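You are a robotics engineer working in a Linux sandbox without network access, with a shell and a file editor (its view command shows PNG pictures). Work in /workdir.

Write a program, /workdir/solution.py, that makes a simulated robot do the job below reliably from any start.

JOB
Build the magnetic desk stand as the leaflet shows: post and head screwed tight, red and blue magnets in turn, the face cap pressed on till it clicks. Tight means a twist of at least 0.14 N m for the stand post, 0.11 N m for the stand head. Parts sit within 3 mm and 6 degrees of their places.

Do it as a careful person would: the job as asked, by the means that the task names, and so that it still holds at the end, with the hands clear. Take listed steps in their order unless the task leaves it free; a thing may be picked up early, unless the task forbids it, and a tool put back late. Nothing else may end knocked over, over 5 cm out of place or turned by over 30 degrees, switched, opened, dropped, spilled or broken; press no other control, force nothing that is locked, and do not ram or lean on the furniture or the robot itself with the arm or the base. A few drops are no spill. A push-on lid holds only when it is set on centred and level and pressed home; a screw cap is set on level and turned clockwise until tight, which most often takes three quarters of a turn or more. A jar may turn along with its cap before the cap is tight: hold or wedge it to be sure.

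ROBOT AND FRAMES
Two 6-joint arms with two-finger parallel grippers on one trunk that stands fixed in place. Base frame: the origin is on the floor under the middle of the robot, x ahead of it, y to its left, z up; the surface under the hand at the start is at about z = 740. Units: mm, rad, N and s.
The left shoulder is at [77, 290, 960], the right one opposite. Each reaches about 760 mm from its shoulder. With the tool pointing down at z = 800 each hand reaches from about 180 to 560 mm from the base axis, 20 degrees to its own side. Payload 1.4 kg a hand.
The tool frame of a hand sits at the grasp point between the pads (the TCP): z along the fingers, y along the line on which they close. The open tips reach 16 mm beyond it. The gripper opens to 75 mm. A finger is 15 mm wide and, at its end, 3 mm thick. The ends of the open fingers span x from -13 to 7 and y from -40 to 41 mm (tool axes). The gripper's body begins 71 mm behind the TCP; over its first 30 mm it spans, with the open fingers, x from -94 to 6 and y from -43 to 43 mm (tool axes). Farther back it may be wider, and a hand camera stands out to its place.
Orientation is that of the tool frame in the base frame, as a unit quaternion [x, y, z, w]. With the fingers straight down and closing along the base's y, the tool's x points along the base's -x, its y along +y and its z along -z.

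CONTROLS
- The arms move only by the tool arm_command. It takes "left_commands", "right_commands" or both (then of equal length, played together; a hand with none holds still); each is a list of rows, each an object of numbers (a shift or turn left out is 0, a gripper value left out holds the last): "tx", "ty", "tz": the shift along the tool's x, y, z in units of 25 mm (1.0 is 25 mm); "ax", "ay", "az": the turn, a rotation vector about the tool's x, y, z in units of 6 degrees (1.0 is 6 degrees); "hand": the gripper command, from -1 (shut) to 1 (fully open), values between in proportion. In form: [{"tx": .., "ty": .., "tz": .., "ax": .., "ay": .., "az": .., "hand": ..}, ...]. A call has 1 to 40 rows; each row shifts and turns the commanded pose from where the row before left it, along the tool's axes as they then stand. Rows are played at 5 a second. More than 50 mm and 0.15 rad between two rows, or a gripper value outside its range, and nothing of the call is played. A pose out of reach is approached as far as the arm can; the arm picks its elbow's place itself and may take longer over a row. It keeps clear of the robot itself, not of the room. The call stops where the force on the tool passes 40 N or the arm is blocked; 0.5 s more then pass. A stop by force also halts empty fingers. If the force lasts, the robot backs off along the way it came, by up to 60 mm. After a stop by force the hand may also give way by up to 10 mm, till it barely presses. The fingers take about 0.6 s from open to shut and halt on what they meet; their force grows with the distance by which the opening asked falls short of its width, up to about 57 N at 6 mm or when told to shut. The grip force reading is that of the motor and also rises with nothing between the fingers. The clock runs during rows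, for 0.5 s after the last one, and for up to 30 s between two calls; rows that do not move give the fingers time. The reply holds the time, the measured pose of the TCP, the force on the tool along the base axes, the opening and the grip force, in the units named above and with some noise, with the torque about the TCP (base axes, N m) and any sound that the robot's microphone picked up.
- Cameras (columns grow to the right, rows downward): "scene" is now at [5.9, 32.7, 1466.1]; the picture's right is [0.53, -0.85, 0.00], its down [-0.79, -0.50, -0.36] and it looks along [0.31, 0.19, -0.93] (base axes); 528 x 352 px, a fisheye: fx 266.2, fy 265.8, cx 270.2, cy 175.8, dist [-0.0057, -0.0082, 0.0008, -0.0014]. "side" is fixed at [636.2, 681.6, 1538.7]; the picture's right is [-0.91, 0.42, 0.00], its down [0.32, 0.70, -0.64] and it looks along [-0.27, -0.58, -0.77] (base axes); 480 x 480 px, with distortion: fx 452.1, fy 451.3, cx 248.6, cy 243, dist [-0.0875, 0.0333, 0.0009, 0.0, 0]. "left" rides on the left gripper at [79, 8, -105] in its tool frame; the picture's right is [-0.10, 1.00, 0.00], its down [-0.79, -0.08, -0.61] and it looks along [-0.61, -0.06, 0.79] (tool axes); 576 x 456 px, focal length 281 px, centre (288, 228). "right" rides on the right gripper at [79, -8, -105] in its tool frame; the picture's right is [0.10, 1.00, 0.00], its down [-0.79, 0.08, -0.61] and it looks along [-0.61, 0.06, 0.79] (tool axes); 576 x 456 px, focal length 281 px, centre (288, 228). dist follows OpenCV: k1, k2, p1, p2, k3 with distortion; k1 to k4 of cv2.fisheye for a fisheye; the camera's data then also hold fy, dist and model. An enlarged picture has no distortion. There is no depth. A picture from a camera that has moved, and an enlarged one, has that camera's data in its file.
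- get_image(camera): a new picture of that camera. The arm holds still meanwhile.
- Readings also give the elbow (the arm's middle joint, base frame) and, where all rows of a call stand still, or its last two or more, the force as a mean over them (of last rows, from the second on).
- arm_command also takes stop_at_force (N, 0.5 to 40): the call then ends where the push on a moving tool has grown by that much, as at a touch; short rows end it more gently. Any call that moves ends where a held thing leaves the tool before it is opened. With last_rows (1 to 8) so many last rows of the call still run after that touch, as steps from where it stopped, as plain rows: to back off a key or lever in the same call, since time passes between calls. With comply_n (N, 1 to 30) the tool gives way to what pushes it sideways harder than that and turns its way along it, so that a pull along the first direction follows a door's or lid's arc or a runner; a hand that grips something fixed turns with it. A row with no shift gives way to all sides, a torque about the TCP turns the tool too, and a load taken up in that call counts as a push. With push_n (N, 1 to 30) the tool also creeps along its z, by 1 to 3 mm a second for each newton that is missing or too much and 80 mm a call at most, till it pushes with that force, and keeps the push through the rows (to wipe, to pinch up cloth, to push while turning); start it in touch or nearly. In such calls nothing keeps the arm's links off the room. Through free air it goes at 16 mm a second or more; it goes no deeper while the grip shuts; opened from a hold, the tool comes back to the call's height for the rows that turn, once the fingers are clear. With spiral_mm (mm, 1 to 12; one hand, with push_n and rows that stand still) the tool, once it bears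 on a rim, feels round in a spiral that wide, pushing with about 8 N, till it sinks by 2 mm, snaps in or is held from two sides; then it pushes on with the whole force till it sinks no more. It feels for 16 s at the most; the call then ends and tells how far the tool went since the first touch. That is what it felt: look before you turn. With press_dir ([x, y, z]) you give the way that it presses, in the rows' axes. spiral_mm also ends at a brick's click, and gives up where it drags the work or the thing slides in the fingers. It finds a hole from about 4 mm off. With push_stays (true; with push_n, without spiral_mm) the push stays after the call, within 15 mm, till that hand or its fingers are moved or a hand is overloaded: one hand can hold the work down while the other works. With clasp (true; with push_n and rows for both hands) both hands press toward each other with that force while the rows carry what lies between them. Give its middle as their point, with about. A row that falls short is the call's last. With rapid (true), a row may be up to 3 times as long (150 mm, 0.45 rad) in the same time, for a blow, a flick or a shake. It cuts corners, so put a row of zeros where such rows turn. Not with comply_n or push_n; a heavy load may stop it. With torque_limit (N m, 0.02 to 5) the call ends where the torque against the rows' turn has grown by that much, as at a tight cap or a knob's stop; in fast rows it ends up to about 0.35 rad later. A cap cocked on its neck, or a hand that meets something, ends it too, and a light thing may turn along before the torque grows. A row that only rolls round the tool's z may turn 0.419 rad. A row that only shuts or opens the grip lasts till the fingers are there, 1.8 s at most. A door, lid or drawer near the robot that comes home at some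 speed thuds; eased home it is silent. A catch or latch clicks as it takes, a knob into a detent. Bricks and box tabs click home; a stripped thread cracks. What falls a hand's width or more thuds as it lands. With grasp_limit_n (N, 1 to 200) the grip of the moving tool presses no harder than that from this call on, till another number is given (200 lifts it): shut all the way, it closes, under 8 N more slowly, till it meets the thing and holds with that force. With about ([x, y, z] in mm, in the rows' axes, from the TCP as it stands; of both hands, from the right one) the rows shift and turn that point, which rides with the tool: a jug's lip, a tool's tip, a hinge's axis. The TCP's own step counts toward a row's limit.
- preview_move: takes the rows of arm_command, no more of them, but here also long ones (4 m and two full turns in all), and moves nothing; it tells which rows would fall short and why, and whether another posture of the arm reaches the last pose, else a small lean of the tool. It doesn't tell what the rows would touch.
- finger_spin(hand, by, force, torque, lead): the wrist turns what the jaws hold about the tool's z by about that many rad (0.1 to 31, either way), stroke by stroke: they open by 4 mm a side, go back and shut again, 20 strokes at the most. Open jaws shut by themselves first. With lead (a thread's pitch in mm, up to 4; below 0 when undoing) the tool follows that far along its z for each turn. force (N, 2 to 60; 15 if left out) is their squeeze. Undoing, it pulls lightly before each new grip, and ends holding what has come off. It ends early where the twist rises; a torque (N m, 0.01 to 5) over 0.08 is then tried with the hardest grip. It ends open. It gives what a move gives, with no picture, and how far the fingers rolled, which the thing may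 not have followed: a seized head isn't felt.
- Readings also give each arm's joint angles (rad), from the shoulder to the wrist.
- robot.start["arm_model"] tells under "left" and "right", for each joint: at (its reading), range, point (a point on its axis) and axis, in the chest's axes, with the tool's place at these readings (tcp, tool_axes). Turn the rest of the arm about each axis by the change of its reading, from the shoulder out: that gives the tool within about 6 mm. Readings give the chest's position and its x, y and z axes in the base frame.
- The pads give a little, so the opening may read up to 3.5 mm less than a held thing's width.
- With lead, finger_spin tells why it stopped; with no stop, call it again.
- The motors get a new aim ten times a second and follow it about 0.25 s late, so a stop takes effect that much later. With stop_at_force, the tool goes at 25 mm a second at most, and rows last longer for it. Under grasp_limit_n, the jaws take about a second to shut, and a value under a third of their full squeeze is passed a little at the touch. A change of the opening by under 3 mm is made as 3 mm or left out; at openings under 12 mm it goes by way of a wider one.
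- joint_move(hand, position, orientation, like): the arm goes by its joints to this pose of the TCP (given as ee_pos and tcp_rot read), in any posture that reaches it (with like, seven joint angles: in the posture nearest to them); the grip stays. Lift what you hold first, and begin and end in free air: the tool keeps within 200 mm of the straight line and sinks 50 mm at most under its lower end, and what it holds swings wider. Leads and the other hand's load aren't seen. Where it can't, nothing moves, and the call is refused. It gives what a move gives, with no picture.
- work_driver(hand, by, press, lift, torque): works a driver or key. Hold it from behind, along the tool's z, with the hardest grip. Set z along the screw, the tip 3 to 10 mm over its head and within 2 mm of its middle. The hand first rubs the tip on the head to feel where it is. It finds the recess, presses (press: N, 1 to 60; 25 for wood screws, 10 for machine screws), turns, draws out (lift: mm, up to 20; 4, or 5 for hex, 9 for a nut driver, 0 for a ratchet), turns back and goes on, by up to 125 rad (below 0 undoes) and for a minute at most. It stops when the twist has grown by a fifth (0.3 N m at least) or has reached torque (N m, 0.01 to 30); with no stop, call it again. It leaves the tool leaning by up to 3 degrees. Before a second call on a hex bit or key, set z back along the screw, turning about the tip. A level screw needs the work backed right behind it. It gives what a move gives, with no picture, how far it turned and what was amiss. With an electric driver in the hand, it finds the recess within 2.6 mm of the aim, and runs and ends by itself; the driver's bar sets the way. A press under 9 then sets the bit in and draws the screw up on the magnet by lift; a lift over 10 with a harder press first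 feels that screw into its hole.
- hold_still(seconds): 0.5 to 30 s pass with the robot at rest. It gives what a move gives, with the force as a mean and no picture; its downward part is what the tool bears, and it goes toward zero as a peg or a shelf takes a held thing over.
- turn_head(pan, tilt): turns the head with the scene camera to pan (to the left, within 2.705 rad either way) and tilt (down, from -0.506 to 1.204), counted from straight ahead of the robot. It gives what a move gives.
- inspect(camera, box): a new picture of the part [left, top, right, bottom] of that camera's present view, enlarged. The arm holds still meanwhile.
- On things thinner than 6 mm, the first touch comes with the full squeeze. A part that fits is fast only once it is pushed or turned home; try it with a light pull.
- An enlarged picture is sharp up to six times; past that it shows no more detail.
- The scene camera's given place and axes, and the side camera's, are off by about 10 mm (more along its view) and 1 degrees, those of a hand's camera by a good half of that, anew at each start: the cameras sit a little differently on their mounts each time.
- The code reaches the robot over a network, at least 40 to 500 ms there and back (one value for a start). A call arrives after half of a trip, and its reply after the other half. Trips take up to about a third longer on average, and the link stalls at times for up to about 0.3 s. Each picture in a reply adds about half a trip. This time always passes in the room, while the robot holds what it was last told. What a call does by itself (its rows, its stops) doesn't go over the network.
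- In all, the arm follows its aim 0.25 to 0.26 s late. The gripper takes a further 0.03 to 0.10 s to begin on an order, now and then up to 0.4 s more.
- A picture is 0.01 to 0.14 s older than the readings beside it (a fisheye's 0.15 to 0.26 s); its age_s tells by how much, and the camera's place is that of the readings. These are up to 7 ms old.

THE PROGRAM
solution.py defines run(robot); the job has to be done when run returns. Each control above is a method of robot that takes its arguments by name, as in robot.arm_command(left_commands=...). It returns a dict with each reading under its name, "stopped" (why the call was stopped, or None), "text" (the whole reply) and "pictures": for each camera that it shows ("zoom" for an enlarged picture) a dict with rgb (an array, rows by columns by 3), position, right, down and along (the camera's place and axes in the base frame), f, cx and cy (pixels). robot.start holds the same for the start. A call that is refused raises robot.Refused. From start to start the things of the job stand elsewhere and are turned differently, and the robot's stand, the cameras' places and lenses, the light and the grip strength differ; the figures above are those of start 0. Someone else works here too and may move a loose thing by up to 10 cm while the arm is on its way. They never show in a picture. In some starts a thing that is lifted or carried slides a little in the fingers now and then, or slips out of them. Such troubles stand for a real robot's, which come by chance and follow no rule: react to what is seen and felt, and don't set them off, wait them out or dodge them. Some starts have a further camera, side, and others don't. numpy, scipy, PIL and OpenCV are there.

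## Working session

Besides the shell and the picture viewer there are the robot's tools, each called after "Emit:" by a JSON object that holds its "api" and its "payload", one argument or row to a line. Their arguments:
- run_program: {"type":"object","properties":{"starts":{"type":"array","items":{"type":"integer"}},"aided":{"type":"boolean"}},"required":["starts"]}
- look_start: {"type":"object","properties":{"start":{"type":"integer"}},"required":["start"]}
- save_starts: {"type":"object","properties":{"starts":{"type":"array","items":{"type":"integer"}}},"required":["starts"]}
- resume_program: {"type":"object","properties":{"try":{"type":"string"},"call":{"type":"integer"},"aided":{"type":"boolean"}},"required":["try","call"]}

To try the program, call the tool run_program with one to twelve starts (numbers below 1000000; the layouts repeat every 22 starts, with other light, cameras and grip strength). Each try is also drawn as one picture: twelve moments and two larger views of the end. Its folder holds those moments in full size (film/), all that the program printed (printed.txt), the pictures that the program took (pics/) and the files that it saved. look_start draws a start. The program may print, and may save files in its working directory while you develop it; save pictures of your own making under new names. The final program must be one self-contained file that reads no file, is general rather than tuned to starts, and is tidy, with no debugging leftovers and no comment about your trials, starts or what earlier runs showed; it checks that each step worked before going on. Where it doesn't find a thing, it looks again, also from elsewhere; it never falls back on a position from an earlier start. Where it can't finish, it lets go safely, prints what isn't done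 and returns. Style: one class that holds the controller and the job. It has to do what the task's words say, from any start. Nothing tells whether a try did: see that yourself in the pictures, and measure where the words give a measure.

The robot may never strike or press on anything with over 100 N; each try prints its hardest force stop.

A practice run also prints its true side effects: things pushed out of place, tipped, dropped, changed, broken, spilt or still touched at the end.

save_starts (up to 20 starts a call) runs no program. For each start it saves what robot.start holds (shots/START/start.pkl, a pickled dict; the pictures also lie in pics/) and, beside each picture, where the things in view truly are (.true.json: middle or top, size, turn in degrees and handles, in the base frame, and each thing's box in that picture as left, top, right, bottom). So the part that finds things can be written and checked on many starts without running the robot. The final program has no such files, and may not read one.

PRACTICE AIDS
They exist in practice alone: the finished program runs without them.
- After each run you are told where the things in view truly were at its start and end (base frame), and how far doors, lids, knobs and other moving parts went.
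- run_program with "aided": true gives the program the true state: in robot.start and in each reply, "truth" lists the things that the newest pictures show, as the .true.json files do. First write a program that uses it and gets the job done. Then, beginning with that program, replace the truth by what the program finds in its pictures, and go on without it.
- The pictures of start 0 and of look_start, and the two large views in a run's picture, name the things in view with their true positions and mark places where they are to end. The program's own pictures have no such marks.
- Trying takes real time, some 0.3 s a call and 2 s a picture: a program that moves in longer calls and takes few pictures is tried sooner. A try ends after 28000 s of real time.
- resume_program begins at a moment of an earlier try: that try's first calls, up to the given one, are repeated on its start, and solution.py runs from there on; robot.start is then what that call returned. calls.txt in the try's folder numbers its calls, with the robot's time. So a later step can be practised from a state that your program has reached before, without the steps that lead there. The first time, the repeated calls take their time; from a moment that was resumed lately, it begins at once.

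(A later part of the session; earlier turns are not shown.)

```bash
cd /workdir && cat src/25_find.py src/40_survey.py
```

```text
# ---------------------------------------------------------------- finding things in a wide view

def resting(kind, R):
    """The pose of a part turned by R that lies on the plane z = 0 with its middle over the origin."""
    points = part_balls(kind)[:, :3]
    x, y, _ = R @ (0, 0, points[:, 2].max() / 2)
    return frame((-x, -y, -(points @ R.T)[:, 2].min()), R)


@functools.lru_cache(maxsize=None)
def rests(kind):
    """The poses in which a part may lie: the upright ones, and those on its side or askew."""
    def around(count, degrees, tilt=0.0, spin=0):
        return [resting(kind, rot_z(k * degrees / count * DEG) @ rot_y(tilt * DEG) @ rot_z(spin * DEG))
                for k in range(count)]

    upright = around(*{"foot": (12, 180), "ballast": (18, 180), "head": (4, 60)}.get(kind, (1, 0)))
    if kind == "head":
        return upright, around(12, 360, 36.5) + around(12, 360, 36.5, 30) + around(6, 360, 16) + around(6, 360, 16, 30)
    askew = {"foot": (0, 0), "ballast": (18, 180, 90), "post": (48, 360, 90), "cover": (8, 360, 14), "cap": (8, 360, 16)}
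    return upright, around(*askew.get(kind, (9, 180, 90)))


def middle_of(kind, T):
    return apply(T, (0, 0, part_balls(kind)[:, 2].max() / 2))


def colour_mask(view, colour):
    low, high, least = COLOURS[colour]
    a, b = view["lab"][..., 1], view["lab"][..., 2]
    hue = np.degrees(np.arctan2(b, a))
    return (((hue - low) % 360 < high - low) & (np.hypot(a, b) > least)).astype(np.uint8)


def silhouette(view, points):
    mask = np.zeros(view["lab"].shape[:2], np.uint8)
    return cv2.fillConvexPoly(mask, cv2.convexHull(project(view, points).clip(-1e4, 1e4).astype(np.int32)), 1)


def blurred(mask, sigma):
    return cv2.GaussianBlur(mask.astype(np.float32), (0, 0), sigma)


def patches(mask, pixel):
    """Where a colour covers more than a few small parts could."""
    return grown((blurred(mask, 22 / pixel) > 0.22).astype(np.uint8), 14 / pixel)


def colour_spots(mask, radius):
    """The middles of round patches of about that radius (px), the fullest first."""
    fill = blurred(mask, 0.6 * radius)
    spots = []
    while fill.max() > 0.35 and len(spots) < 12:
        spots.append(cv2.minMaxLoc(fill)[3])
        cv2.circle(fill, spots[-1], int(1.75 * radius), 0, -1)
    return spots


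def mat_outline(view):
    """The green mat's pose, roughly, from its patch of colour."""
    _, labels, stats, _ = cv2.connectedComponentsWithStats(colour_mask(view, "mat"))
    if len(stats) < 2:
        raise Trouble("the pallet is not seen")
    mask = labels == 1 + np.argmax(stats[1:, cv2.CC_STAT_AREA])
    rim = cv2.convexHull(np.argwhere(mask)[:, ::-1])[:, 0]
    middle, size, degrees = cv2.minAreaRect(on_level(view, rim, MAT)[:, :2].astype(np.float32))
    if np.abs(np.sort(size) / 2 / PALLET - 1).max() > 0.2:
        raise Trouble("the pallet is not seen")
    return frame((*middle, MAT), rot_z(wrap((degrees + 90 * (size[0] > size[1])) * DEG, math.pi))), mask


def unbent(picture, pose):
    """A fisheye picture as a plain view."""
    height, width = picture["rgb"].shape[:2]
    lens = np.array([[picture["f"], 0, picture["cx"]], [0, picture.get("fy", picture["f"]), picture["cy"]], [0, 0, 1]])
    plain = np.array([[picture["f"], 0, width], [0, picture["f"], height], [0, 0, 1]])
    grid = cv2.fisheye.initUndistortRectifyMap(lens, np.array(picture["dist"], float), np.eye(3), plain,
                                               (2 * width, 2 * height), cv2.CV_32FC1)
    rgb = cv2.remap(picture["rgb"], *grid, cv2.INTER_LINEAR)
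    return make_view({"rgb": rgb, "f": picture["f"], "cx": width, "cy": height}, pose), np.dstack(grid)


def stitched(pictures, pose, points):
    """Enlarged pictures from one standpoint, joined into one view that shows the points."""
    f = 1.15 * np.linalg.norm(points.mean(0) - pose[:3, 3])
    px = project({"pose": pose, "f": f, "centre": np.zeros(2)}, points)
    centre, size = -px.min(0), tuple(np.ptp(px, axis=0).astype(int))
    total, weight = 0, 1e-6
    for picture in pictures:
        scale = f / picture["f"]
        shift = centre - 0.5 - scale * (np.array([picture["cx"], picture["cy"]]) - 0.5)
        warp = np.c_[scale * np.eye(2), shift]
        inside = np.pad(np.ones(np.subtract(picture["rgb"].shape[:2], 4), np.uint8), 2)
        share = cv2.warpAffine(cv2.distanceTransform(inside, cv2.DIST_C, 3), warp, size)[..., None] ** 2
        total = total + share * cv2.warpAffine(picture["rgb"], warp, size, flags=cv2.INTER_CUBIC)
        weight = weight + share
    return make_view({"rgb": (total / weight).round().astype(np.uint8), "f": f, "cx": centre[0], "cy": centre[1]}, pose)

    # ------------------------------------------------------------ taking stock

    def level_under(self, points):
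        """The height of what lies under each point: the table, the mat or the stand."""
        points = np.asarray(points, float)
        on_pallet = np.all(np.abs(apply(inverse(self.pallet), points)[..., :2]) < PALLET, axis=-1)
        level = np.where(on_pallet, MAT, TABLE)
        for part in self.parts:
            if part["built"] and part["kind"] in DECKS:
                radius, height = DECKS[part["kind"]]
                over = np.linalg.norm((points - part["pose"][:3, 3])[..., :2], axis=-1) < radius
                level = np.where(over & (points[..., 2] > part["pose"][2, 3]), part["pose"][2, 3] + height, level)
        return level

    def overview(self):
        """A sharp view of the pallet and the table around it through the head's camera."""
        for hand in sorted(self.out):
            self.park(hand)
        self.robot.turn_head(pan=0.0, tilt=1.0)
        self.now = self.robot.hold_still(seconds=0.5)
        whole = self.robot.get_image(camera="scene")["pictures"]["scene"]
        rough, source = unbent(whole, self.given_pose(whole))
        pallet, _ = mat_outline(rough)
        pictures = []
        for y in (-310, 0, 310):
            px = project(rough, apply(pallet, corners((-215, y - 175, -12), (280, y + 175, -12))))
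            px = cv2.remap(source, px[None].astype(np.float32), None, cv2.INTER_LINEAR, borderMode=cv2.BORDER_REPLICATE)[0]
            pictures.append(self.zoom("scene", np.r_[px.min(0).clip(0), np.minimum(px.max(0), self.optics["scene"][1])]))
        view = stitched(pictures, self.given_pose(pictures[0]), apply(pallet, corners((-215, -480, -12), (280, 480, -12))))

        pallet, mask = mat_outline(view)
        patch = {**view, "lab": 50 * blurred(np.dstack([mask] * 3), 1.0)}
        seen, _, share = fit_shape(patch, MAT_SHAPE, pallet, (pallet, spread(30, 30, 30, 3, 3, 3)), (20, 12, 8, 5, 3, 2))
        if share < 0.5:
            raise Trouble("the pallet is not seen")
        if self.pallet is None:
            self.pallet = frame((*pallet[:2, 3], MAT), rot_z(heading(seen[:3, 0])))
        view["pose"] = self.pallet @ inverse(seen) @ view["pose"]
        return view

    def find_bench(self, view):
        poses = [self.pallet @ frame((215, 30, -12), rot_z(a * DEG)) for a in np.arange(-16, 17, 1.0)]
        fits = [fit_shape(view, LEAFLET, shifted(T, shift), (shifted(T, shift), spread(9, 9, 1, 0.5, 3, 2)))
                for T, shift in scan_shape(view, LEAFLET, poses, lattice((60, 170, 0), 4), 3, 5)]
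        leaflet, _, share = max(fits, key=lambda fit: fit[2])
        boxes = (((-210, -900, -300), (700, 900, -12)), ((-PALLET[0], -PALLET[1], -12), (*PALLET, 0)))
        self.bench = [hull(apply(self.pallet, corners(*box))) for box in boxes]
        self.bench += [prism(4, MAT, MAT + 11, *apply(self.pallet, peg)[:2]) for peg in PEGS]
        self.leaflet = apply(leaflet if share > 0.4 else poses[16], LEAFLET_BULK)
        self.bench.append(hull(self.leaflet))

    def by_colour(self, view, kind, pixel, ignored):
        """Fits of a coloured part at each patch of its colour."""
        fits = []
        for px in colour_spots(colour_mask(view, kind) & (1 - ignored), part_balls(kind)[:, 0].max() / pixel)[:6]:
            ray = view["pose"][:3, 3] + np.outer(np.arange(0, 1400, 1.0), sight(view, px))
            point = ray[np.argmax(ray[:, 2] < self.level_under(ray) + 6)] - 6 * UP
            poses = [shifted(T, point) for T in sum(rests(kind), [])]
            fits.append(find_shape(view, SHAPES[kind], poses, 3, spread(4, 4, 1, 2, 2, 20), slack=1))
        return fits

    def by_edges(self, view, kind, poses, pixel, ignored):
        """Fits of a part where the edges of some of its poses match best, anywhere on or around the pallet."""
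        shape, maps = SHAPES[kind], edge_maps(view, 2) * (1 - ignored)
        places = apply(self.pallet, lattice((250, 470, 0), 3 * pixel) + (35, 0, 40))
        places[:, 2] = self.level_under(places)
        px = project(view, places + 10 * UP).astype(int)
        shown = (px >= 0).all(1) & (px < ignored.shape[::-1]).all(1)
        side = int(70 / pixel)
        busy = np.sort([cv2.blur(m, (side, side)) for m in maps[::2]], 0)[3]
        places = places[shown][busy[px[shown, 1], px[shown, 0]] > 0.035]
        cells, guesses = np.round(places[:, :2] / 110) @ (1, 100), []
        for cell in np.unique(cells):
            middle = places[cells == cell].mean(0)
            guesses += best_shifts(view, maps, shape, [shifted(T, middle) for T in poses],
                                   places[cells == cell] - middle, 20 / pixel, 2)
        poses = [shifted(T, shift) for _, T, shift in sorted(guesses, key=lambda g: -g[0])[:12 * STOCK[kind]]]
        return [fit_shape(view, shape, T, (T, spread(6, 6, 4, 6, 6, 15)), (7, 5, 4, 3, 2, 2)) for T in poses]

    def spot(self, view, kind, count, pixel, ignored):
        """Up to count poses at which a wide view shows a part of this kind, outside the ignored pixels."""
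        def best(fits, least):
            found = []
            for T, _, share in sorted(fits, key=lambda fit: -fit[2]):
                apart = [np.linalg.norm(middle_of(kind, T) - middle_of(kind, P)) for P in found]
                apart += [np.linalg.norm(middle_of(kind, T) - middle_of(kind, p["pose"])) / 2 for p in self.built(kind)]
                px = np.clip(project(view, middle_of(kind, T)).astype(int)[::-1], 0, np.subtract(ignored.shape, 1))
                if share > least and min(apart, default=99) > 9 and not ignored[tuple(px)]:
                    found.append(T)
            return found[:count]

        if kind in COLOURS:
            return best(self.by_colour(view, kind, pixel, ignored), 0.3)
        upright, askew = rests(kind)
        fits = self.by_edges(view, kind, upright, pixel, ignored)
        if len(best(fits, CLEAR_SHARE[kind])) < count:
            fits += self.by_edges(view, kind, askew, pixel, ignored)
        return best(fits, 0.75 * CLEAR_SHARE[kind])

    def take_stock(self, view):
        """Note where the loose parts lie that a wide view shows. Those it does not show keep their last places."""
        pixel = np.linalg.norm(on_level(view, np.array(view["lab"].shape[1::-1]) / 2, MAT) - view["pose"][:3, 3]) / view["f"]
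        gaudy = np.max([colour_mask(view, colour) for colour in ("red", "blue", "ring")], 0)
        blank = (view["lab"][..., 0] < 0.5).astype(np.uint8)
        ignored = silhouette(view, self.leaflet) | patches(gaudy, pixel) | grown(blank, 4)
        for part in self.parts:
            if part["built"] and part["kind"] in COLOURS:
                ignored |= grown(silhouette(view, part_points(part["kind"], part["pose"])), 4 / pixel)
        self.screened(view, *self.loose())
        for kind, count in STOCK.items():
            count -= len(self.built(kind))
            poses = self.spot(view, kind, count, pixel, ignored) if count else []
            unseen = [p["pose"] for p in self.loose(kind)
                      if all(np.linalg.norm(middle_of(kind, p["pose"]) - middle_of(kind, T)) > 25 for T in poses)]
            self.parts = [p for p in self.parts if p["built"] or p["kind"] != kind]
            self.parts += [{"kind": kind, "pose": T, "built": False}
                           for T in ([self.settled(view, kind, T) for T in poses] + unseen)[:count]]
            for T in poses if kind in ("foot", "cover", "head", "cap") else ():
                ignored |= silhouette(view, part_points(kind, T))

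    def loose(self, kind=None):
        return [p for p in self.parts if not p["built"] and kind in (None, p["kind"])]

    def built(self, kind=None):
        return [p for p in self.parts if p["built"] and kind in (None, p["kind"])]

    def settled(self, view, kind, T):
        """A pose that was seen, made level if it nearly is, and moved along the line of sight till the part rests."""
        ray = middle_of(kind, T) - view["pose"][:3, 3]
        for axis in range(3 if kind == "ballast" else 1):
            if abs(T[2, 2 - axis]) > math.cos(7 * DEG):
                T = turned(T, rot_between(T[:3, 2 - axis] * np.sign(T[2, 2 - axis]), UP), middle_of(kind, T))
        if kind != "ballast" and abs(T[2, 2]) < math.sin(12 * DEG):
            T = turned(T, rot_between(T[:3, 2], T[:3, 2] * (1, 1, 0)), middle_of(kind, T))
        points = part_points(kind, T)
        inward = 5 * unit((middle_of(kind, T) - points) * (1, 1, 0))
        gap = (points[:, 2] - self.level_under(points + inward + 4 * UP)).min()
        return shifted(T, -ray * gap / ray[2]) if abs(gap) < 14 else T

    def survey(self):
        """Find the stand and the loose parts with the head's camera."""
        view = self.overview()
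        if self.foot:
            self.see_stand(view, self.foot, 110)
        else:
            self.find_bench(view)
        self.take_stock(view)
        if not self.foot:
            if not self.loose("foot"):
                raise Trouble("the foot is not seen")
            self.foot = self.loose("foot")[0]
            self.foot["built"] = True

    def search(self, kind):
        """Look for a part that the head's camera does not show, through the hands' cameras."""
        for x, y in ((130, 0), (130, -220), (130, 220), (-80, 0), (-80, -250), (-80, 250), (130, -400), (130, 400)):
            place = apply(self.pallet, (x, y, 0))
            for hand in sorted(SIDE, key=lambda h: np.linalg.norm(place - arm_base(h))):
                a = self.stance(hand, place, 340, 0, 0)
                if a is not None:
                    self.travel(hand, a, width=75)
                    self.take_stock(self.look(hand, place[None], 170))
                    if self.loose(kind):
                        return
        raise Trouble("no %s is found" % kind)
```

```bash
cd /workdir && cat src/50_pick.py
```

```text
    # ------------------------------------------------------------ choosing a grip

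    def awkwardness(self, hand, T, width, solids):
        """How tight the room is around the tool at T and above it, and how strained the arm."""
        a = self.solve(hand, T)
        if not self.within_reach(hand, a, 0.12, width):
            return math.inf
        balls = moved_balls(T, arm_balls(hand, a, width))
        room = gaps(np.vstack([balls + (0, 0, lift, 0) for lift in (0, 12, 30, 60, 110)]), solids)
        if room.min() < -0.5:
            return math.inf
        strain = np.maximum(np.r_[0.85 - a[2], a[2] - 2.45, np.abs(a[3:]) - (1.25, 0.9, 1.5)], 0)
        return float(np.sum(np.maximum(7 - room, 0) ** 2) / 4 + 100 * strain @ strain + 2 * (a[4] ** 2 + a[5] ** 2))

    def best_turn(self, hand, kind, pose, pitch, width, solids, lean=0.0):
        """The least awkward of the grips around a part at pose: its cost and its yaw.

        With lean, the part is tipped by that much about the line on which the fingers close."""
        yaws = np.arange(0, 360, 180 if kind == "ballast" else 10) * DEG
        grips = [tipped(kind, pose, yaw, lean) @ grip_pose(kind, yaw, pitch) for yaw in yaws]
        return min((self.awkwardness(hand, T, width, solids), yaw) for T, yaw in zip(grips, yaws))

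    def plan(self, part, seat, leans=(0,), hands=SIDE):
        """The best way to take a part and set it at seat."""
        kind, grip = part["kind"], GRIPS[part["kind"]]
        there = self.obstacles([part])
        best = Way(math.inf, part)
        for degrees, hand, pose in itertools.product(sorted(range(-60, 66, 5), key=lambda d: abs(d - 10)), hands,
                                                     namings(kind, part["pose"])):
            pitch, cost = degrees * DEG, ((degrees - 10) / 9) ** 2 + (hand not in self.out)
            if cost < best.cost:
                here = there + placed(SHAPES[kind]["solids"], pose)
                more, yaw = self.best_turn(hand, kind, pose, pitch, grip.width + 2 * grip.play, here)
                cost += more
            for lean in np.sign(pitch) * np.radians(leans) if cost < best.cost else ():
                more, final = self.best_turn(hand, kind, seat, pitch, grip.width + 4, there, lean)
                if cost + more + 40 * lean ** 2 < best.cost:
                    best = Way(cost + more + 40 * lean ** 2, part, pose, hand, pitch, yaw, final, lean)
        return best

    # ------------------------------------------------------------ picking up and setting down

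    def see_part(self, hand, part, doubt, others=()):
        """Measure a loose part's pose through the hand's camera; it may also lie in one of the other poses."""
        kind, shape, old = part["kind"], SHAPES[part["kind"]], part["pose"]
        view = self.screened(self.look(hand, part_points(kind, old), doubt + 4), part)
        fits = [find_shape(view, shape, poses, doubt, spread(doubt, doubt, 4, 5, 5, 10)) for poses in ([old], others) if poses]
        seen, info, share = max(fits, key=lambda fit: fit[2] + 0.05 * (fit is fits[0]))
        if share < 0.4:
            self.parts = [p for p in self.parts if p is not part]
            raise Trouble("the %s is not where it was" % kind)
        rest = self.settled(view, kind, seen)
        if abs(rest[2, 2]) > 0.9999 and 0 < abs(rest[2, 3] - seen[2, 3]) < 7:
            seen = self.learn(view, seen, info, rest, (50, 50, 0.5, 0.6, 0.6, 90))
            rest = self.settled(view, kind, seen)
            rest = fit_shape(self.screened(view, part), shape, seen, (rest, spread(9, 9, 0.6, 0.3, 0.3, 9)), (4, 3, 2))[0]
        elif abs(rest[2, 3] - seen[2, 3]) < 7:
            rest = shifted(rest, (seen[:3, 3] - rest[:3, 3]) / 2)
        else:
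            rest = seen
        part["pose"] = like(kind, rest, old)

    def approach(self, way):
        """Hover over a part and look at it; tells whether it lies so that the planned grip still fits."""
        part, hand = way.part, way.hand
        kind, grip = part["kind"], GRIPS[part["kind"]]
        part["pose"] = way.pose
        held = grip_pose(kind, way.yaw, way.pitch)
        self.travel(hand, self.above(hand, way.pose @ held, TIPS, self.rise_over(way)), max(grip.width + 2 * grip.play, 40))
        under = middle_of(kind, way.pose) * (1, 1, 0) + UP * part_points(kind, way.pose)[:, 2].min()
        self.see_part(hand, part, 14, [shifted(T, under) for T in sum(rests(kind), [])] if kind in COLOURS else ())
        return (np.linalg.norm(offset(way.pose, part["pose"])[3:]) < 12 * DEG and
                self.awkwardness(hand, part["pose"] @ held, grip.width + 2 * grip.play, self.obstacles()) < math.inf)

    @staticmethod
    def rise_over(way):
        """How far over its grip the tool has to be for the fingertips to be well clear of the part."""
        kind, pose = way.part["kind"], way.part["pose"]
        return part_points(kind, pose)[:, 2].max() - apply(pose @ grip_pose(kind, way.yaw, way.pitch), TIPS)[2] + 20

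    def pick(self, way):
        part, hand = way.part, way.hand
        kind, grip = part["kind"], GRIPS[part["kind"]]

        def goal(lift=0.0):
            return shifted(part["pose"] @ grip_pose(kind, way.yaw, way.pitch), lift * UP)

        over = self.rise_over(way) - 10
        self.steer(hand, self.above(hand, goal(), TIPS, over), pace=10, width=grip.width + 2 * grip.play)
        self.trim(hand, goal(over), TIPS, 1.2, 4.0)
        self.glide(hand, goal(2), TIPS)
        self.see_part(hand, part, 4)
        self.trim(hand, goal(), TIPS, 0.7, 1.0)
        self.set_jaws(hand, 0, grip.squeeze)
        if not -4.5 < self.opening(hand) - grip.width < 1.5:
            raise Trouble("the fingers did not close on the %s" % kind)
        grasp = inverse(self.tool(hand)) @ part["pose"]
        middle = apply(grasp, (0, 0, grip.height + 4))
        across = grasp[:3, 1] * np.sign(grasp[1, 1]) if kind == "ballast" else np.cross(grasp[:3, 2], np.cross((0, 1, 0), grasp[:3, 2]))
        part["grasp"] = shifted(turned(grasp, rot_between(across, (0, 1, 0)), middle), (0, -middle[1], 0))
        self.held = part
        on_stand = np.linalg.norm((part["pose"] - self.foot["pose"])[:2, 3]) < 30
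        self.glide(hand, shifted(self.tool(hand), (60 if on_stand else 25) * UP), TIPS)

    def let_go(self, hand, play, rise):
        part = self.held
        part["pose"] = self.tool(hand) @ part["grasp"]
        self.play(hand, [self.slack(hand)], rest=1)
        self.set_jaws(hand, GRIPS[part["kind"]].width + 2 * play)
        self.held = None
        self.glide(hand, shifted(self.tool(hand), rise * UP), TIPS)

    def set_down(self, hand, pose):
        """Stand the held part on the mat at pose and let it go."""
        part = self.held
        T = pose @ inverse(part["grasp"])
        self.travel(hand, self.above(hand, T, TIPS, 22))
        self.glide(hand, shifted(T, -5 * UP), TIPS, 4, touching=True)
        self.let_go(hand, 6, part_balls(part["kind"])[:, 2].max() + 15)
        part["pose"] = frame((*part["pose"][:2, 3], MAT), rot_z(heading(part["pose"][:3, 0])))

    def relay(self, part, seat):
        """Stand a part up where a hand can take it on to its seat."""
        kind = part["kind"]
        radius = part_balls(kind)[:, :2].max() + 8
        for hand in sorted(SIDE, key=lambda h: np.linalg.norm(seat[:3, 3] - arm_base(h))):
            for spot in self.free_spots(hand, radius)[::9][:8]:
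                way = self.plan(part, frame(spot), LEANS.get(kind, (0,)))
                if way.cost < math.inf and self.plan({**part, "pose": frame(spot)}, seat).cost < AWKWARD:
                    if self.approach(way):
                        self.pick(way)
                        self.set_down(way.hand, tipped(kind, frame(spot), way.final, way.lean) @ frame(R=rot_z(way.final - way.yaw)))
                    return True
        return False

    def fetch(self, step):
        """Take up a part for a step. Returns the hand, the part's guide, and its seat on that guide."""
        for _ in range(5):
            if not self.loose(step.kind):
                self.search(step.kind)
            guide, seat = self.seat_for(step)
            way = Way(math.inf, None)
            for part in sorted(self.loose(step.kind), key=lambda p: np.linalg.norm(p["pose"][:3, 3] - guide["pose"][:3, 3])):
                if way.cost > 6:
                    way = min(self.plan(part, guide["pose"] @ seat), way, key=lambda w: w.cost)
            if way.cost > AWKWARD and self.relay(way.part, guide["pose"] @ seat):
                continue
            if way.cost == math.inf:
                break
            if self.approach(way):
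                self.pick(way)
                return way.hand, guide, seat @ frame(R=rot_z(way.final - way.yaw))
        raise Trouble("the %s cannot be taken" % step.kind)

    # ------------------------------------------------------------ putting in

    def see_stand(self, view, guide, doubt, but=None):
        """Measure a built-in part's pose. The stand is loose on the mat, so all of it is taken to have moved along."""
        old, shown = guide["pose"], [p for p in self.built() if p is not but]
        stand = joined([(SHAPES[p["kind"]], inverse(old) @ p["pose"]) for p in shown])
        firm = spread(doubt / 2, doubt / 2, 0.8, 0.3, 0.3, 3)
        pose, _, share = find_shape(self.screened(view, *shown), stand, [old], doubt, firm)
        if share < (0.7 if guide["kind"] == "head" else 0.45):
            turns = [pose @ frame(R=rot_z(a * DEG)) for a in range(-25, 31, 5)]
            other, _, more = find_shape(view, stand, turns, doubt + 8, firm)
            pose, share = (other, more) if more > share + 0.08 else (pose, share)
        if share < 0.35:
            raise Trouble("the stand is not seen")
        move = frame((*pose[:2, 3], 0), rot_z(offset(old, pose)[5])) @ frame((*-old[:2, 3], 0))
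        for part in self.built():
            part["pose"] = move @ part["pose"]
        return fit_shape(self.screened(view, guide), SHAPES[guide["kind"]], pose,
                         (pose, spread(0.5, 0.5, 0.5, 0.2, 0.2, 1)), (3, 2))[0]

    def watch(self, hand, guide, seat, doubt):
        """Look at the held part and at the part it goes onto. Returns the seat, given on that part, as it is seen."""
        part = self.held
        shape, held = SHAPES[part["kind"]], self.tool(hand) @ part["grasp"]
        points = np.r_[part_points(part["kind"], held), part_points(guide["kind"], guide["pose"])]
        view = self.screened(self.look(hand, points[np.abs(points[:, 2] - held[2, 3]) < 70], 4), part)
        turn = np.kron(np.eye(2), part["grasp"][:3, :3])
        seen, _, share = find_shape(view, shape, [held], doubt, turn.T @ spread(1.0, 0.3, 0.7, 0.7, 2, 0.7) @ turn)
        slid, _, more = find_shape(view, shape, [held], 8, turn.T @ spread(4, 0.3, 4, 1, 8, 1) @ turn, deep=6)
        if max(share, more) < 0.35:
            raise Trouble("the %s is not seen in the hand" % part["kind"])
        part["grasp"] = inverse(self.tool(hand)) @ (slid if more > share + 0.08 else seen)
        return self.see_stand(view, guide, doubt + 5) @ seat

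    def insert(self, hand, step, guide, seat):
        """Lower the held part into or onto its guide, till it is in by more than a chamfer."""
        part = self.held
        at = guide["pose"] @ seat

        def goal(height, aside=0.0):
            away = unit((at[:3, 3] - (self.tool(hand) @ self.lens[hand])[:3, 3]) * (1, 1, 0))
            return shifted(at @ frame((0, 0, height)) @ inverse(part["grasp"]), aside * away)

        def tip():
            return part["grasp"][:3, 3]

        entry = step.edges[0]
        self.travel(hand, self.above(hand, goal(entry), tip(), step.clear + 14 - entry))
        at = self.watch(hand, guide, seat, 6)
        stood = guide["pose"][:3, 3]
        for aside in (0, 0, 1, -1, 2, -2):      # the camera judges distance least well
            self.glide(hand, goal(step.hover), tip())
            self.trim(hand, goal(entry), tip(), 0.6)
            at = self.watch(hand, guide, seat, 2)
            for edge in step.edges:
                self.trim(hand, goal(edge - 0.5, aside), tip(), 0.25)
                self.sink(hand, self.height_over(hand, goal(edge - 9), tip()))
                at = self.watch(hand, guide, seat, 2)
                if self.height_over(hand, goal(edge), tip()) > -min(2.3, edge - 1.5):
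                    break
            else:
                return at
            self.glide(hand, shifted(self.tool(hand), (22 + entry - edge) * UP), TIPS)
            if np.linalg.norm(guide["pose"][:3, 3] - stood) > 8:
                break
        raise Trouble("the %s does not go in" % part["kind"])

    def seat_for(self, step):
        count = len(self.built(step.kind))
        x, y = 0, 0
        if step.kind == "ballast":
            x = (23, -23)[count]
        elif step.kind in ("red", "blue"):
            x, y = POCKETS[2 * count + (step.kind == "blue")]
        return self.built(step.guide)[0], frame((x, y, step.height))

    def sits(self, hand, part, guide, seat, within=2.0):
        """Tell whether a part that was let go has come to lie in its seat."""
        kind, shape = part["kind"], SHAPES[part["kind"]]
        part["pose"] = guide["pose"] @ seat
        points = np.r_[part_points(kind, part["pose"]), part_points(guide["kind"], guide["pose"])]
        view = self.look(hand, points[np.abs(points[:, 2] - part["pose"][2, 3]) < 70], 6)
        at = self.see_stand(view, guide, 7, part) @ seat
        poses = [at @ frame((0, 0, rise)) for rise in (0, 3, 6, 9)]
        fits = [fit_shape(self.screened(view, part), shape, T, (T, spread(1, 1, 1.5, 2, 2, 5)), (7, 5, 3, 2)) for T in poses]
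        seen, _, share = max(fits, key=lambda fit: fit[2] + 0.04 * (fit is fits[0]))
        part["pose"] = guide["pose"] @ seat @ inverse(at) @ seen
        miss, ray = seen[:3, 3] - at[:3, 3], unit(at[:3, 3] - view["pose"][:3, 3])
        return share > 0.4 and np.linalg.norm(miss - 0.7 * ray * (miss @ ray)) < within and tilt_of(inverse(at) @ seen) < 5 * DEG

    def confirm(self, hand, part, guide, seat, within=2.0):
        """Make sure that a part is in its seat; if it does not seem so, look again from other sides."""
        for swing in (None, 35, -35):
            a = swing and self.stance(hand, (guide["pose"] @ seat)[:3, 3], 170, swing * DEG, 15 * DEG)
            if a is not None:
                self.travel(hand, a, 60)
            if self.sits(hand, part, guide, seat, within):
                return
        raise Trouble("the %s does not sit right" % part["kind"])

    def place(self, step):
        hand, guide, seat = self.fetch(step)
        part = self.held
        at = self.insert(hand, step, guide, seat)
        self.glide(hand, at @ frame((0, 0, -3)) @ inverse(part["grasp"]), part["grasp"][:3, 3], 4, touching=True)
        self.let_go(hand, 4, 25)
        self.confirm(hand, part, guide, seat, 2 if step.kind in COLOURS else 2.6)
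        part["built"] = True
```

```bash
cd /workdir && cat src/60_screw.py src/70_job.py dev/base.py dev/t8.py build.sh tools/lg.sh
```

```text
    # ------------------------------------------------------------ screwing and pressing

    def pressing(self, hand, a, point, push):
        """The extra aim with which the joints press a point down with push newtons."""
        return -push * jacobian(hand, a, point)[2] / 1000 / STIFFNESS

    def twist(self, hand, axis, count=1):
        """The torque (N m) against a clockwise turn about an upright axis, as a mean of some readings."""
        total = 0
        for k in range(count):
            if k:
                self.now = self.robot.hold_still(seconds=0.5)
            lever = (self.tool(hand)[:3, 3] - axis) / 1000
            total += self.now[hand + "_moment"][2] + np.cross(lever, self.now[hand + "_wrist_force"])[2]
        return total / count

    def swing(self, hand, T, axis, start, end, push=0):
        """Lead the tool about an upright axis from one angle to another, both counted from T."""
        turns = np.linspace(start, end, int(abs(end - start) / (0.07 if push else 0.12)) + 2)
        path = np.array([self.solve(hand, turned(T, rot_z(turn), axis)) for turn in turns])
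        way = np.clip(np.gradient(path, axis=0) / (abs(turns[1] - turns[0]) + 1e-9) / 0.02, -1, 1)
        self.play(hand, [self.lead(hand, a, w) + self.pressing(hand, a, axis, push) for a, w in zip(path, way)], rest=1)

    def plan_strokes(self, hand, part):
        """How good a hand is for screwing a part, its pitch, and the yaws at which a stroke begins and ends."""
        kind, place = part["kind"], frame(part["pose"][:3, 3])
        solids = self.obstacles(self.built())
        middle = heading(place[:3, 3] - arm_base(hand))
        ways = []
        for degrees in range(10, 56, 5):
            def easy(yaw):
                T = place @ grip_pose(kind, yaw, degrees * DEG, SCREWS[kind].height)
                a = self.solve(hand, T)
                return self.within_reach(hand, a, 0.2) and clearance(moved_balls(T, arm_balls(hand, a, 75)), solids) > 15

            first, last = (len(list(itertools.takewhile(easy, middle + side * np.arange(0, 81, 5) * DEG))) - 1
                           for side in (1, -1))
            worth = first + last - degrees / 2.5 + (hand in self.out) - 100 * (first + last < 8)
            ways.append((worth, hand, degrees * DEG, middle + 5 * DEG * first, middle - 5 * DEG * last))
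        return max(ways)

    def see_screw(self, hand, part, guide):
        """Measure where a part that is being screwed stands; returns that, and how high it is on its guide."""
        points = np.r_[part_points(part["kind"], part["pose"]), part_points(guide["kind"], guide["pose"])]
        view = self.look(hand, points[np.abs(points[:, 2] - part["pose"][2, 3]) < 60], 8)
        below = self.see_stand(view, guide, 10, part)
        expected = below @ inverse(guide["pose"]) @ part["pose"]
        poses = [expected @ frame(R=rot_z(a * DEG)) for a in range(0, 60 if part["kind"] == "head" else 1, 10)]
        seen, _, share = max((fit_shape(self.screened(view, part), SHAPES[part["kind"]], T,
                                        (T, spread(0.7, 0.7, 1.5, 0.5, 0.5, 10)), (9, 6, 4, 3, 2)) for T in poses),
                             key=lambda fit: fit[2])
        if share < 0.35:
            raise Trouble("the %s is not seen on the %s" % (part["kind"], guide["kind"]))
        part["pose"] = frame((*guide["pose"][:2, 3], part["pose"][2, 3]), rot_z(heading(seen[:3, 0])))
        return seen, offset(below, seen)[2]

    def stroke(self, hand, part, guide, T, axis, span, idle):
        """Turn the gripped part clockwise by up to span. Returns how far, and whether it has come tight.

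        The hand presses down so that the loose foot cannot turn along. idle gathers the twists read while the
        thread runs free, which are mostly the arm's own friction."""
        screw, turn, step = SCREWS[part["kind"]], 0.0, None
        while turn < span:
            left = part["pose"][2, 3] - guide["pose"][2, 3] - screw.home
            step = step or (span / 3 if left > 1.5 else 12 * DEG)
            self.swing(hand, T, axis, -turn, -turn - step, 10 if left > 1.5 else 20)
            part["pose"] = part["pose"] @ frame((0, 0, -min(LEAD * step / (2 * math.pi), left)), rot_z(-step))
            turn, step = turn + step + 1e-9, None
            friction, twist = np.median(idle), self.twist(hand, axis)
            if twist > friction + 0.07:
                twist = self.twist(hand, axis, 4)
            if twist > friction + screw.twist:
                return turn, True
            if twist > friction + 0.07:
                step = 3 * DEG
            else:
                idle.append(twist)
        return turn, False

    def tighten(self, step):
        kind, (part,), (guide,) = step.kind, self.built(step.kind), self.built(step.guide)
        worth, hand, pitch, first, last = max(self.plan_strokes(hand, part) for hand in SIDE)
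        if worth < -50:
            raise Trouble("no hand can turn the %s" % kind)

        def grip(pose, yaw):
            return frame(pose[:3, 3]) @ grip_pose(kind, yaw, pitch, SCREWS[kind].height)

        width, yaw, idle = min(GRIPS[kind].width + 24, 75), (first + last) / 2, [0.05]
        over = part_balls(kind)[:, 2].max() - SCREWS[kind].height + 15
        self.travel(hand, self.above(hand, grip(part["pose"], yaw), TIPS, over), width)
        seen, _ = self.see_screw(hand, part, guide)
        self.glide(hand, grip(seen, yaw), TIPS)
        stood = seen[:3, 3]
        for _ in range(int(7 * 2 * math.pi / (first - last))):
            self.swing(hand, grip(seen, first), seen[:3, 3], yaw - first, 0)
            seen, _ = self.see_screw(hand, part, guide)
            self.trim(hand, grip(seen, first), TIPS, 1.2, 3)
            self.set_jaws(hand, 0, 45)
            if not -4.5 < self.opening(hand) - GRIPS[kind].width < 1.5:
                raise Trouble("the fingers did not close on the %s" % kind)
            kept = shifted(seen, np.clip(stood - seen[:3, 3], -5, 5) * (1, 1, 0))     # against the stand's creeping off
            turn, tight = self.stroke(hand, part, guide, grip(kept, first), kept[:3, 3], first - last, idle)
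            yaw = first - turn
            self.play(hand, [self.slack(hand)], rest=1)
            self.set_jaws(hand, width)
            if tight:
                _, height = self.see_screw(hand, part, guide)
                self.glide(hand, shifted(self.tool(hand), over * UP), TIPS)
                if height > SCREWS[kind].home + 2.5:
                    raise Trouble("the %s has jammed on its thread" % kind)
                part["pose"][2, 3] = guide["pose"][2, 3] + SCREWS[kind].home
                return
        raise Trouble("the %s does not come tight" % kind)

    # ------------------------------------------------------------ the job

    def recover(self):
        """After a mishap: put down what is still held, clear the hands away and find everything again."""
        for hand in sorted(self.out):
            if self.held and self.opening(hand) > GRIPS[self.held["kind"]].width - 5:
                self.put_aside(hand)
            elif self.held:
                self.parts = [p for p in self.parts if p is not self.held]
                self.held = None
            else:
                self.play(hand, [self.slack(hand)], rest=1)
                self.set_jaws(hand, min(self.opening(hand) + 12, 75))
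            self.glide(hand, shifted(self.tool(hand), 40 * UP), TIPS)
        self.survey()

    def put_aside(self, hand):
        part, kind = self.held, self.held["kind"]
        self.glide(hand, shifted(self.tool(hand), 45 * UP), TIPS)
        solids = self.obstacles()
        spots = self.free_spots(hand, part_balls(kind)[:, :2].max() + 8)[::7][:6]
        poses = [frame(spot, rot_z(yaw * DEG)) for spot in spots for yaw in range(0, 360, 15)]
        self.set_down(hand, min(poses, key=lambda T: self.awkwardness(hand, T @ inverse(part["grasp"]), GRIPS[kind].width + 12, solids)))

    def persist(self, action, *details):
        """Do something, and try it again after a mishap."""
        for attempt in range(5):
            try:
                if attempt:
                    self.recover()
                return action(*details)
            except Trouble as trouble:
                last = trouble
        raise last

import pickle,time,os,sys
np.set_printoptions(precision=2,suppress=True,linewidth=200)
KIND={'stand foot':'foot','ballast weight':'ballast','foot cover':'cover','trim ring':'ring','stand post':'post','stand head':'head','red magnet':'red','blue magnet':'blue','face cap':'cap'}
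LOG=open('log.txt','w')
def say(*a):
    LOG.write(' '.join(('%.2f'%x if isinstance(x,float) else str(x)) for x in a)+'\n');LOG.flush()
VIEWS=[];_fit=fit_shape;_make=make_view
def make_view(p,pose):
    v=_make(p,pose);v['n']=len(VIEWS);v['fits']={};VIEWS.append(v)
    for o in VIEWS[:-3]:
        o.pop('edges',None);o.pop('maps',None)
    return v
def name_of(shape):
    return next((k for k,s in SHAPES.items() if s is shape),'stand' if 'pieces' in shape else 'other')
def fit_shape(view,shape,T,prior,*a,**k):
    r=_fit(view,shape,T,prior,*a,**k);n=name_of(shape)
    if 'fits' in view:
        key=(n,tuple(np.round(prior[0][:2,3]/25)) if n in('red','ballast') else 0)
        if r[2]>view['fits'].get(key,(0,0,-1))[2]:view['fits'][key]=(n,r[0],r[2],seen_edges(view,shape,r[0],7)[1],list(view['screens']))
    return r
WR=[]
def dump(j):
    pickle.dump(WR,open('wr.pkl','wb'))
    os.makedirs('v',exist_ok=True)
    for v in VIEWS:
        im=v['rgb'].copy()
        for i,((n,T,s,px,_),col) in enumerate(zip(v['fits'].values(),[(255,0,255),(255,255,0),(0,255,255),(255,128,0)]*20)):
            for p in px: cv2.circle(im,tuple(np.round(p*16).astype(int)),10,col,-1,cv2.LINE_AA,4)
            cv2.putText(im,'%s %.2f'%(n,s),(5,30+16*i),0,.5,col)
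        cv2.imwrite('v/%03d.png'%v['n'],im[...,::-1])
    pickle.dump([{k:x for k,x in v.items() if k not in('lab','edges','maps')} for v in VIEWS],open('views.pkl','wb'))
class Spy:
    def __init__(s,r):s.r=r;s.start=r.start;s.Refused=r.Refused;s.n=0
    def __getattr__(s,k):
        f=getattr(s.r,k)
        def g(**kw):
            s.n+=1;r=f(**kw);s.last=r
            t=[l for l in r['text'].split('\n') if any(w in l.lower() for w in('sound','click','thud','crack','heard','short','stopped'))]
            if t or r.get('stopped'):say('  !call',s.n,k,r.get('stopped'),t)
            return r
        return g
STATE=('aim','lag','errors','sightings','lens','out','held','parts','foot','pallet','bench')
def save(j,tag):
    pickle.dump({'call':j.robot.n,**{k:v for k,v in j.__dict__.items() if k not in('robot','now')}},open('state_%s.pkl'%tag,'wb'));say('STATE',tag,'call',j.robot.n)
def load(j,path):
    j.__dict__.update(pickle.load(open(path,'rb')))
def begin(robot,run=None,tag=None):
    global AIDED
    AIDED='truth' in robot.start;robot=Spy(robot)
    if run is None:return DeskStandJob(robot)
    import glob
    j=DeskStandJob.__new__(DeskStandJob);j.robot=robot;load(j,glob.glob('/workdir/runs/%s*/state_%s.pkl'%(run,tag))[0]);robot.n=j.__dict__.pop('call',29)
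    j.now=robot.hold_still(seconds=0.5)
    if not hasattr(j,'optics'):j.optics={h:(281.,np.array([576.,456.])) for h in SIDE}
    return j
def true_of(j,kind):
    return [(t['centre'],t['yaw'],t['tilt']) for t in j.robot.last.get('truth',[]) if KIND.get(t['name'])==kind]
def from_truth(j,s):
    sys.path.insert(0,'/workdir/tools');from truth import truth
    for t in truth(s%22):
        c=np.array(t['centre'])
        if t['name']=='desk stand pallet':j.pallet=frame((c[0],c[1],MAT))
        if t['name'] in KIND:
            k=KIND[t['name']];yaw=t['yaw']*DEG+(math.pi/2 if k in('ballast','foot') else 0)
            j.parts.append(dict(kind=k,pose=frame((c[0],c[1],t['foot_top_z'][0]),rot_z(yaw)),built=k=='foot'))
    j.foot=next(p for p in j.parts if p['kind']=='foot')
    box=lambda lo,hi:hull(apply(j.pallet,corners(lo,hi)))
    j.bench=[box((-210,-900,-300),(700,900,-12)),box((-150,-350,-12),(150,350,0)),hull(apply(j.pallet,[(x,y,z) for y in(-300,370) for x,z in((175,-12),(320,230),(450,230),(450,-12))]))]
def trace(cls,name,after):
    f=getattr(cls,name)
    def g(self,*a,**k):
        n=self.robot.n;r=f(self,*a,**k)
        try:after(self,r,self.robot.n-n,*a,**k)
        except Exception as e:say('trace',name,repr(e))
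        return r
    setattr(cls,name,g)
def off(A,B):
    e=offset(A,B);return np.r_[e[:3],e[3:]/DEG]
def woff(A,B):
    return np.r_[B[:3,3]-A[:3,3],rot_log(B[:3,:3]@A[:3,:3].T)/DEG]
def fits():
    v=VIEWS[-1];return 'v%d '%v['n']+' '.join('%s %.2f'%(f[0],f[2]) for f in v['fits'].values())
J=DeskStandJob
trace(J,'trim',lambda j,r,n,h,T,pt,*a,**k:say('   trim',n,r,apply(j.tool(h),pt)-apply(T,pt)) if VERB>1 or not r else 0)
trace(J,'see_part',lambda j,r,n,h,p,d,o=():say(' see',fits(),p['pose'][:3,3],'tilt',tilt_of(p['pose'])/DEG) if VERB else 0)
trace(J,'watch',lambda j,r,n,h,g,s,d:say(' watch',fits(),'guide',woff(g['pose']@s,r)[:3],'held',woff(r,j.tool(h)@j.held['grasp']),'grasp',j.held['grasp'][:3,3]) if VERB else 0)
trace(J,'pick',lambda j,r,n,w:say('PICK',w.part['kind'],w.hand,'cost',float(w.cost),'pitch',round(w.pitch/DEG),'lean',round(w.lean/DEG),'at',w.pose[:3,3].round(),'calls',n,'open',j.opening(w.hand),'grasp',w.part['grasp'][:3,3],'#',j.robot.n))
trace(J,'calibrate',lambda j,r,n,h:n and say('CAL',h,len(j.sightings[h]),'res',np.abs([off(k,j.tool(h,a)@rel) for a,rel,k,W in j.sightings[h]]).max(0),'off',j.errors[h][5:11]/DEG,'lens',j.lens[h][:3,3]))
VERB=2
trace(J,'steer',lambda j,r,n,h,goal,free=ALL_JOINTS,*a,**k:say('   steer miss',(j.angles(h)-goal)*free/DEG,'at',goal,'#',j.robot.n) if not k.get('touching') and np.abs((j.angles(h)-goal)*free).max()>1.8*DEG else 0)
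VERB=1
trace(J,'play',lambda j,r,n,h,*a,**k:WR.append((h,j.aim[h].copy(),j.angles(h),j.now[h+'_wrist_force'],j.now[h+'_moment'],j.held and j.held['kind'])))
trace(J,'sits',lambda j,r,n,h,p,g,s,w=2:say('SITS',r,p['kind'],fits(),off(g['pose']@s,p['pose']),'foot',j.foot['pose'][:2,3],heading(j.foot['pose'][:3,0])/DEG,true_of(j,'foot')))
TW=[]
trace(J,'twist',lambda j,r,n,h,ax,c=1:TW.append('%.2f%s'%(r,'*'*(c>1))))
def _st(j,r,n,h,p,g,T,ax,span,idle):
    f=j.now[h+'_wrist_force'];e=woff(turned(T,rot_z(-r[0]),ax),j.tool(h));j.robot.get_image(camera=h) if AIDED else 0
    say(' stroke %d'%(r[0]/DEG),r[1],' '.join(TW),'F',f,'e',e[:3].round(1),'%.1f'%(e[5]),'left %.1f'%(p['pose'][2,3]-g['pose'][2,3]-SCREWS[p['kind']].home),true_of(j,p['kind']),true_of(j,'foot'),'#',j.robot.n);TW.clear()
trace(J,'stroke',_st)
trace(J,'see_screw',lambda j,r,n,h,p,g:say(' screw',fits(),'rise',r[1]) if VERB else 0)
trace(J,'plan_strokes',lambda j,r,n,h,p:say('strokes',r[0],r[1],np.array(r[2:])/DEG))
_lg=J.let_go
def let_go(j,h,*a):
    p=j.held;say(' release',p['kind'],'z %.1f'%((j.tool(h)@p['grasp'])[2,3]-MAT),j.now[h+'_wrist_force']);_lg(j,h,*a)
J.let_go=let_go
AIDED=False
trace(J,'take_stock',lambda j,r,n,v:say('STOCK v%d'%v['n'],' '.join('%s%s%s'%(p['kind'],tuple(int(x) for x in p['pose'][:2,3]),'t%d'%(tilt_of(p['pose'])/DEG) if tilt_of(p['pose'])>.1 else '') for p in j.loose()).replace(', ',','),'#',j.robot.n))
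trace(J,'set_down',lambda j,r,n,h,p:say('SETDOWN',h,p[:3,3],'#',j.robot.n))
class Trouble(RuntimeError):
    def __init__(s,m):super().__init__(m);say('TROUBLE',m,fits() if VIEWS else '')
START=int(os.getcwd().split('start')[-1])
_stroke=J.stroke
def stroke(j,hand,part,guide,T,axis,span,idle):
    r=_stroke(j,hand,part,guide,T,axis,span,idle)
    if r[1] and (START,part['kind']) in((9,'post'),(10,'head'),(16,'post'),(2,'head')):
        for k in range(25):
            j.swing(hand,T,axis,-r[0]-k*2*DEG,-r[0]-(k+1)*2*DEG,32);t=j.twist(hand,axis,3);now=j.now;j.robot.get_image(camera=hand)
            say('ramp',k,t,now[hand+'_wrist_force'],woff(turned(T,rot_z(-r[0]),axis),j.tool(hand))[5],true_of(j,part['kind']),true_of(j,'foot'))
    return r
J.stroke=stroke
def press(j):
    part=j.built('cap')[0];hand=next(iter(j.out));guide=j.built('head')[0]
    top=part['pose'][:3,3]+16*UP;yaw=heading(top-arm_base(hand))
    for pitch in np.arange(10,56,5)*DEG:
        T=frame(top)@grip_pose('cap',yaw,pitch,0)
        if j.solve(hand,T)[2]>.85:break
    say('presspitch',pitch/DEG)
    j.travel(hand,j.above(hand,T,TIPS,15),0);j.set_jaws(hand,0,20)
    j.trim(hand,T,TIPS,.6);j.sink(hand,j.height_over(hand,T,TIPS)+2)
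    a=j.angles(hand)
    for push in(3,6,10,14,18,22,26,30):
        j.play(hand,[j.lead(hand,a,SHOULDER)+j.pressing(hand,a,top,push)],rest=2);now=j.now;j.robot.get_image(camera=hand)
        say('press',push,now[hand+'_wrist_force'],woff(T,j.tool(hand)),true_of(j,'cap'))
    j.play(hand,[j.slack(hand)],rest=1);j.glide(hand,shifted(T,30*UP),TIPS)
    j.set_jaws(hand,70);j.sits(hand,part,guide,frame((0,0,19)))
_confirm=J.confirm
J.confirm=lambda j,h,p,*a:j.sits(h,p,*a) if p['kind']=='cap' else _confirm(j,h,p,*a)
def run(robot):
    j=begin(robot)
    global VERB
    try:
        j.survey()
        j.calibrate('right');j.calibrate('left');save(j,'cal')
        for i,step in enumerate(STEPS):
            VERB=int(i>=4)
            j.persist(j.place,step)
            if step.kind in SCREWS:j.persist(j.tighten,step)
            if step.kind=='post' and START in(9,16):return
        press(j)
    finally:dump(j);say('lag',j.lag['left']/DEG,j.lag['right']/DEG,'kick',j.kick['left'].ravel()/DEG)
#!/bin/bash
# usage: build.sh [dev tail file]; without one builds the final program
cd /workdir
if [ -n "$1" ]; then cat src/[0-8]*.py "$@" > solution.py; else cat src/*.py > solution.py; fi
python3 -m py_compile solution.py
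#!/bin/bash
# usage: lg.sh run_start [grep pattern]
cut -c1-${W:-200} /workdir/runs/$1/log.txt | sed 's/\.0\([],]\)/\1/g; s/  */ /g' | grep -E "${2:-.}"
```

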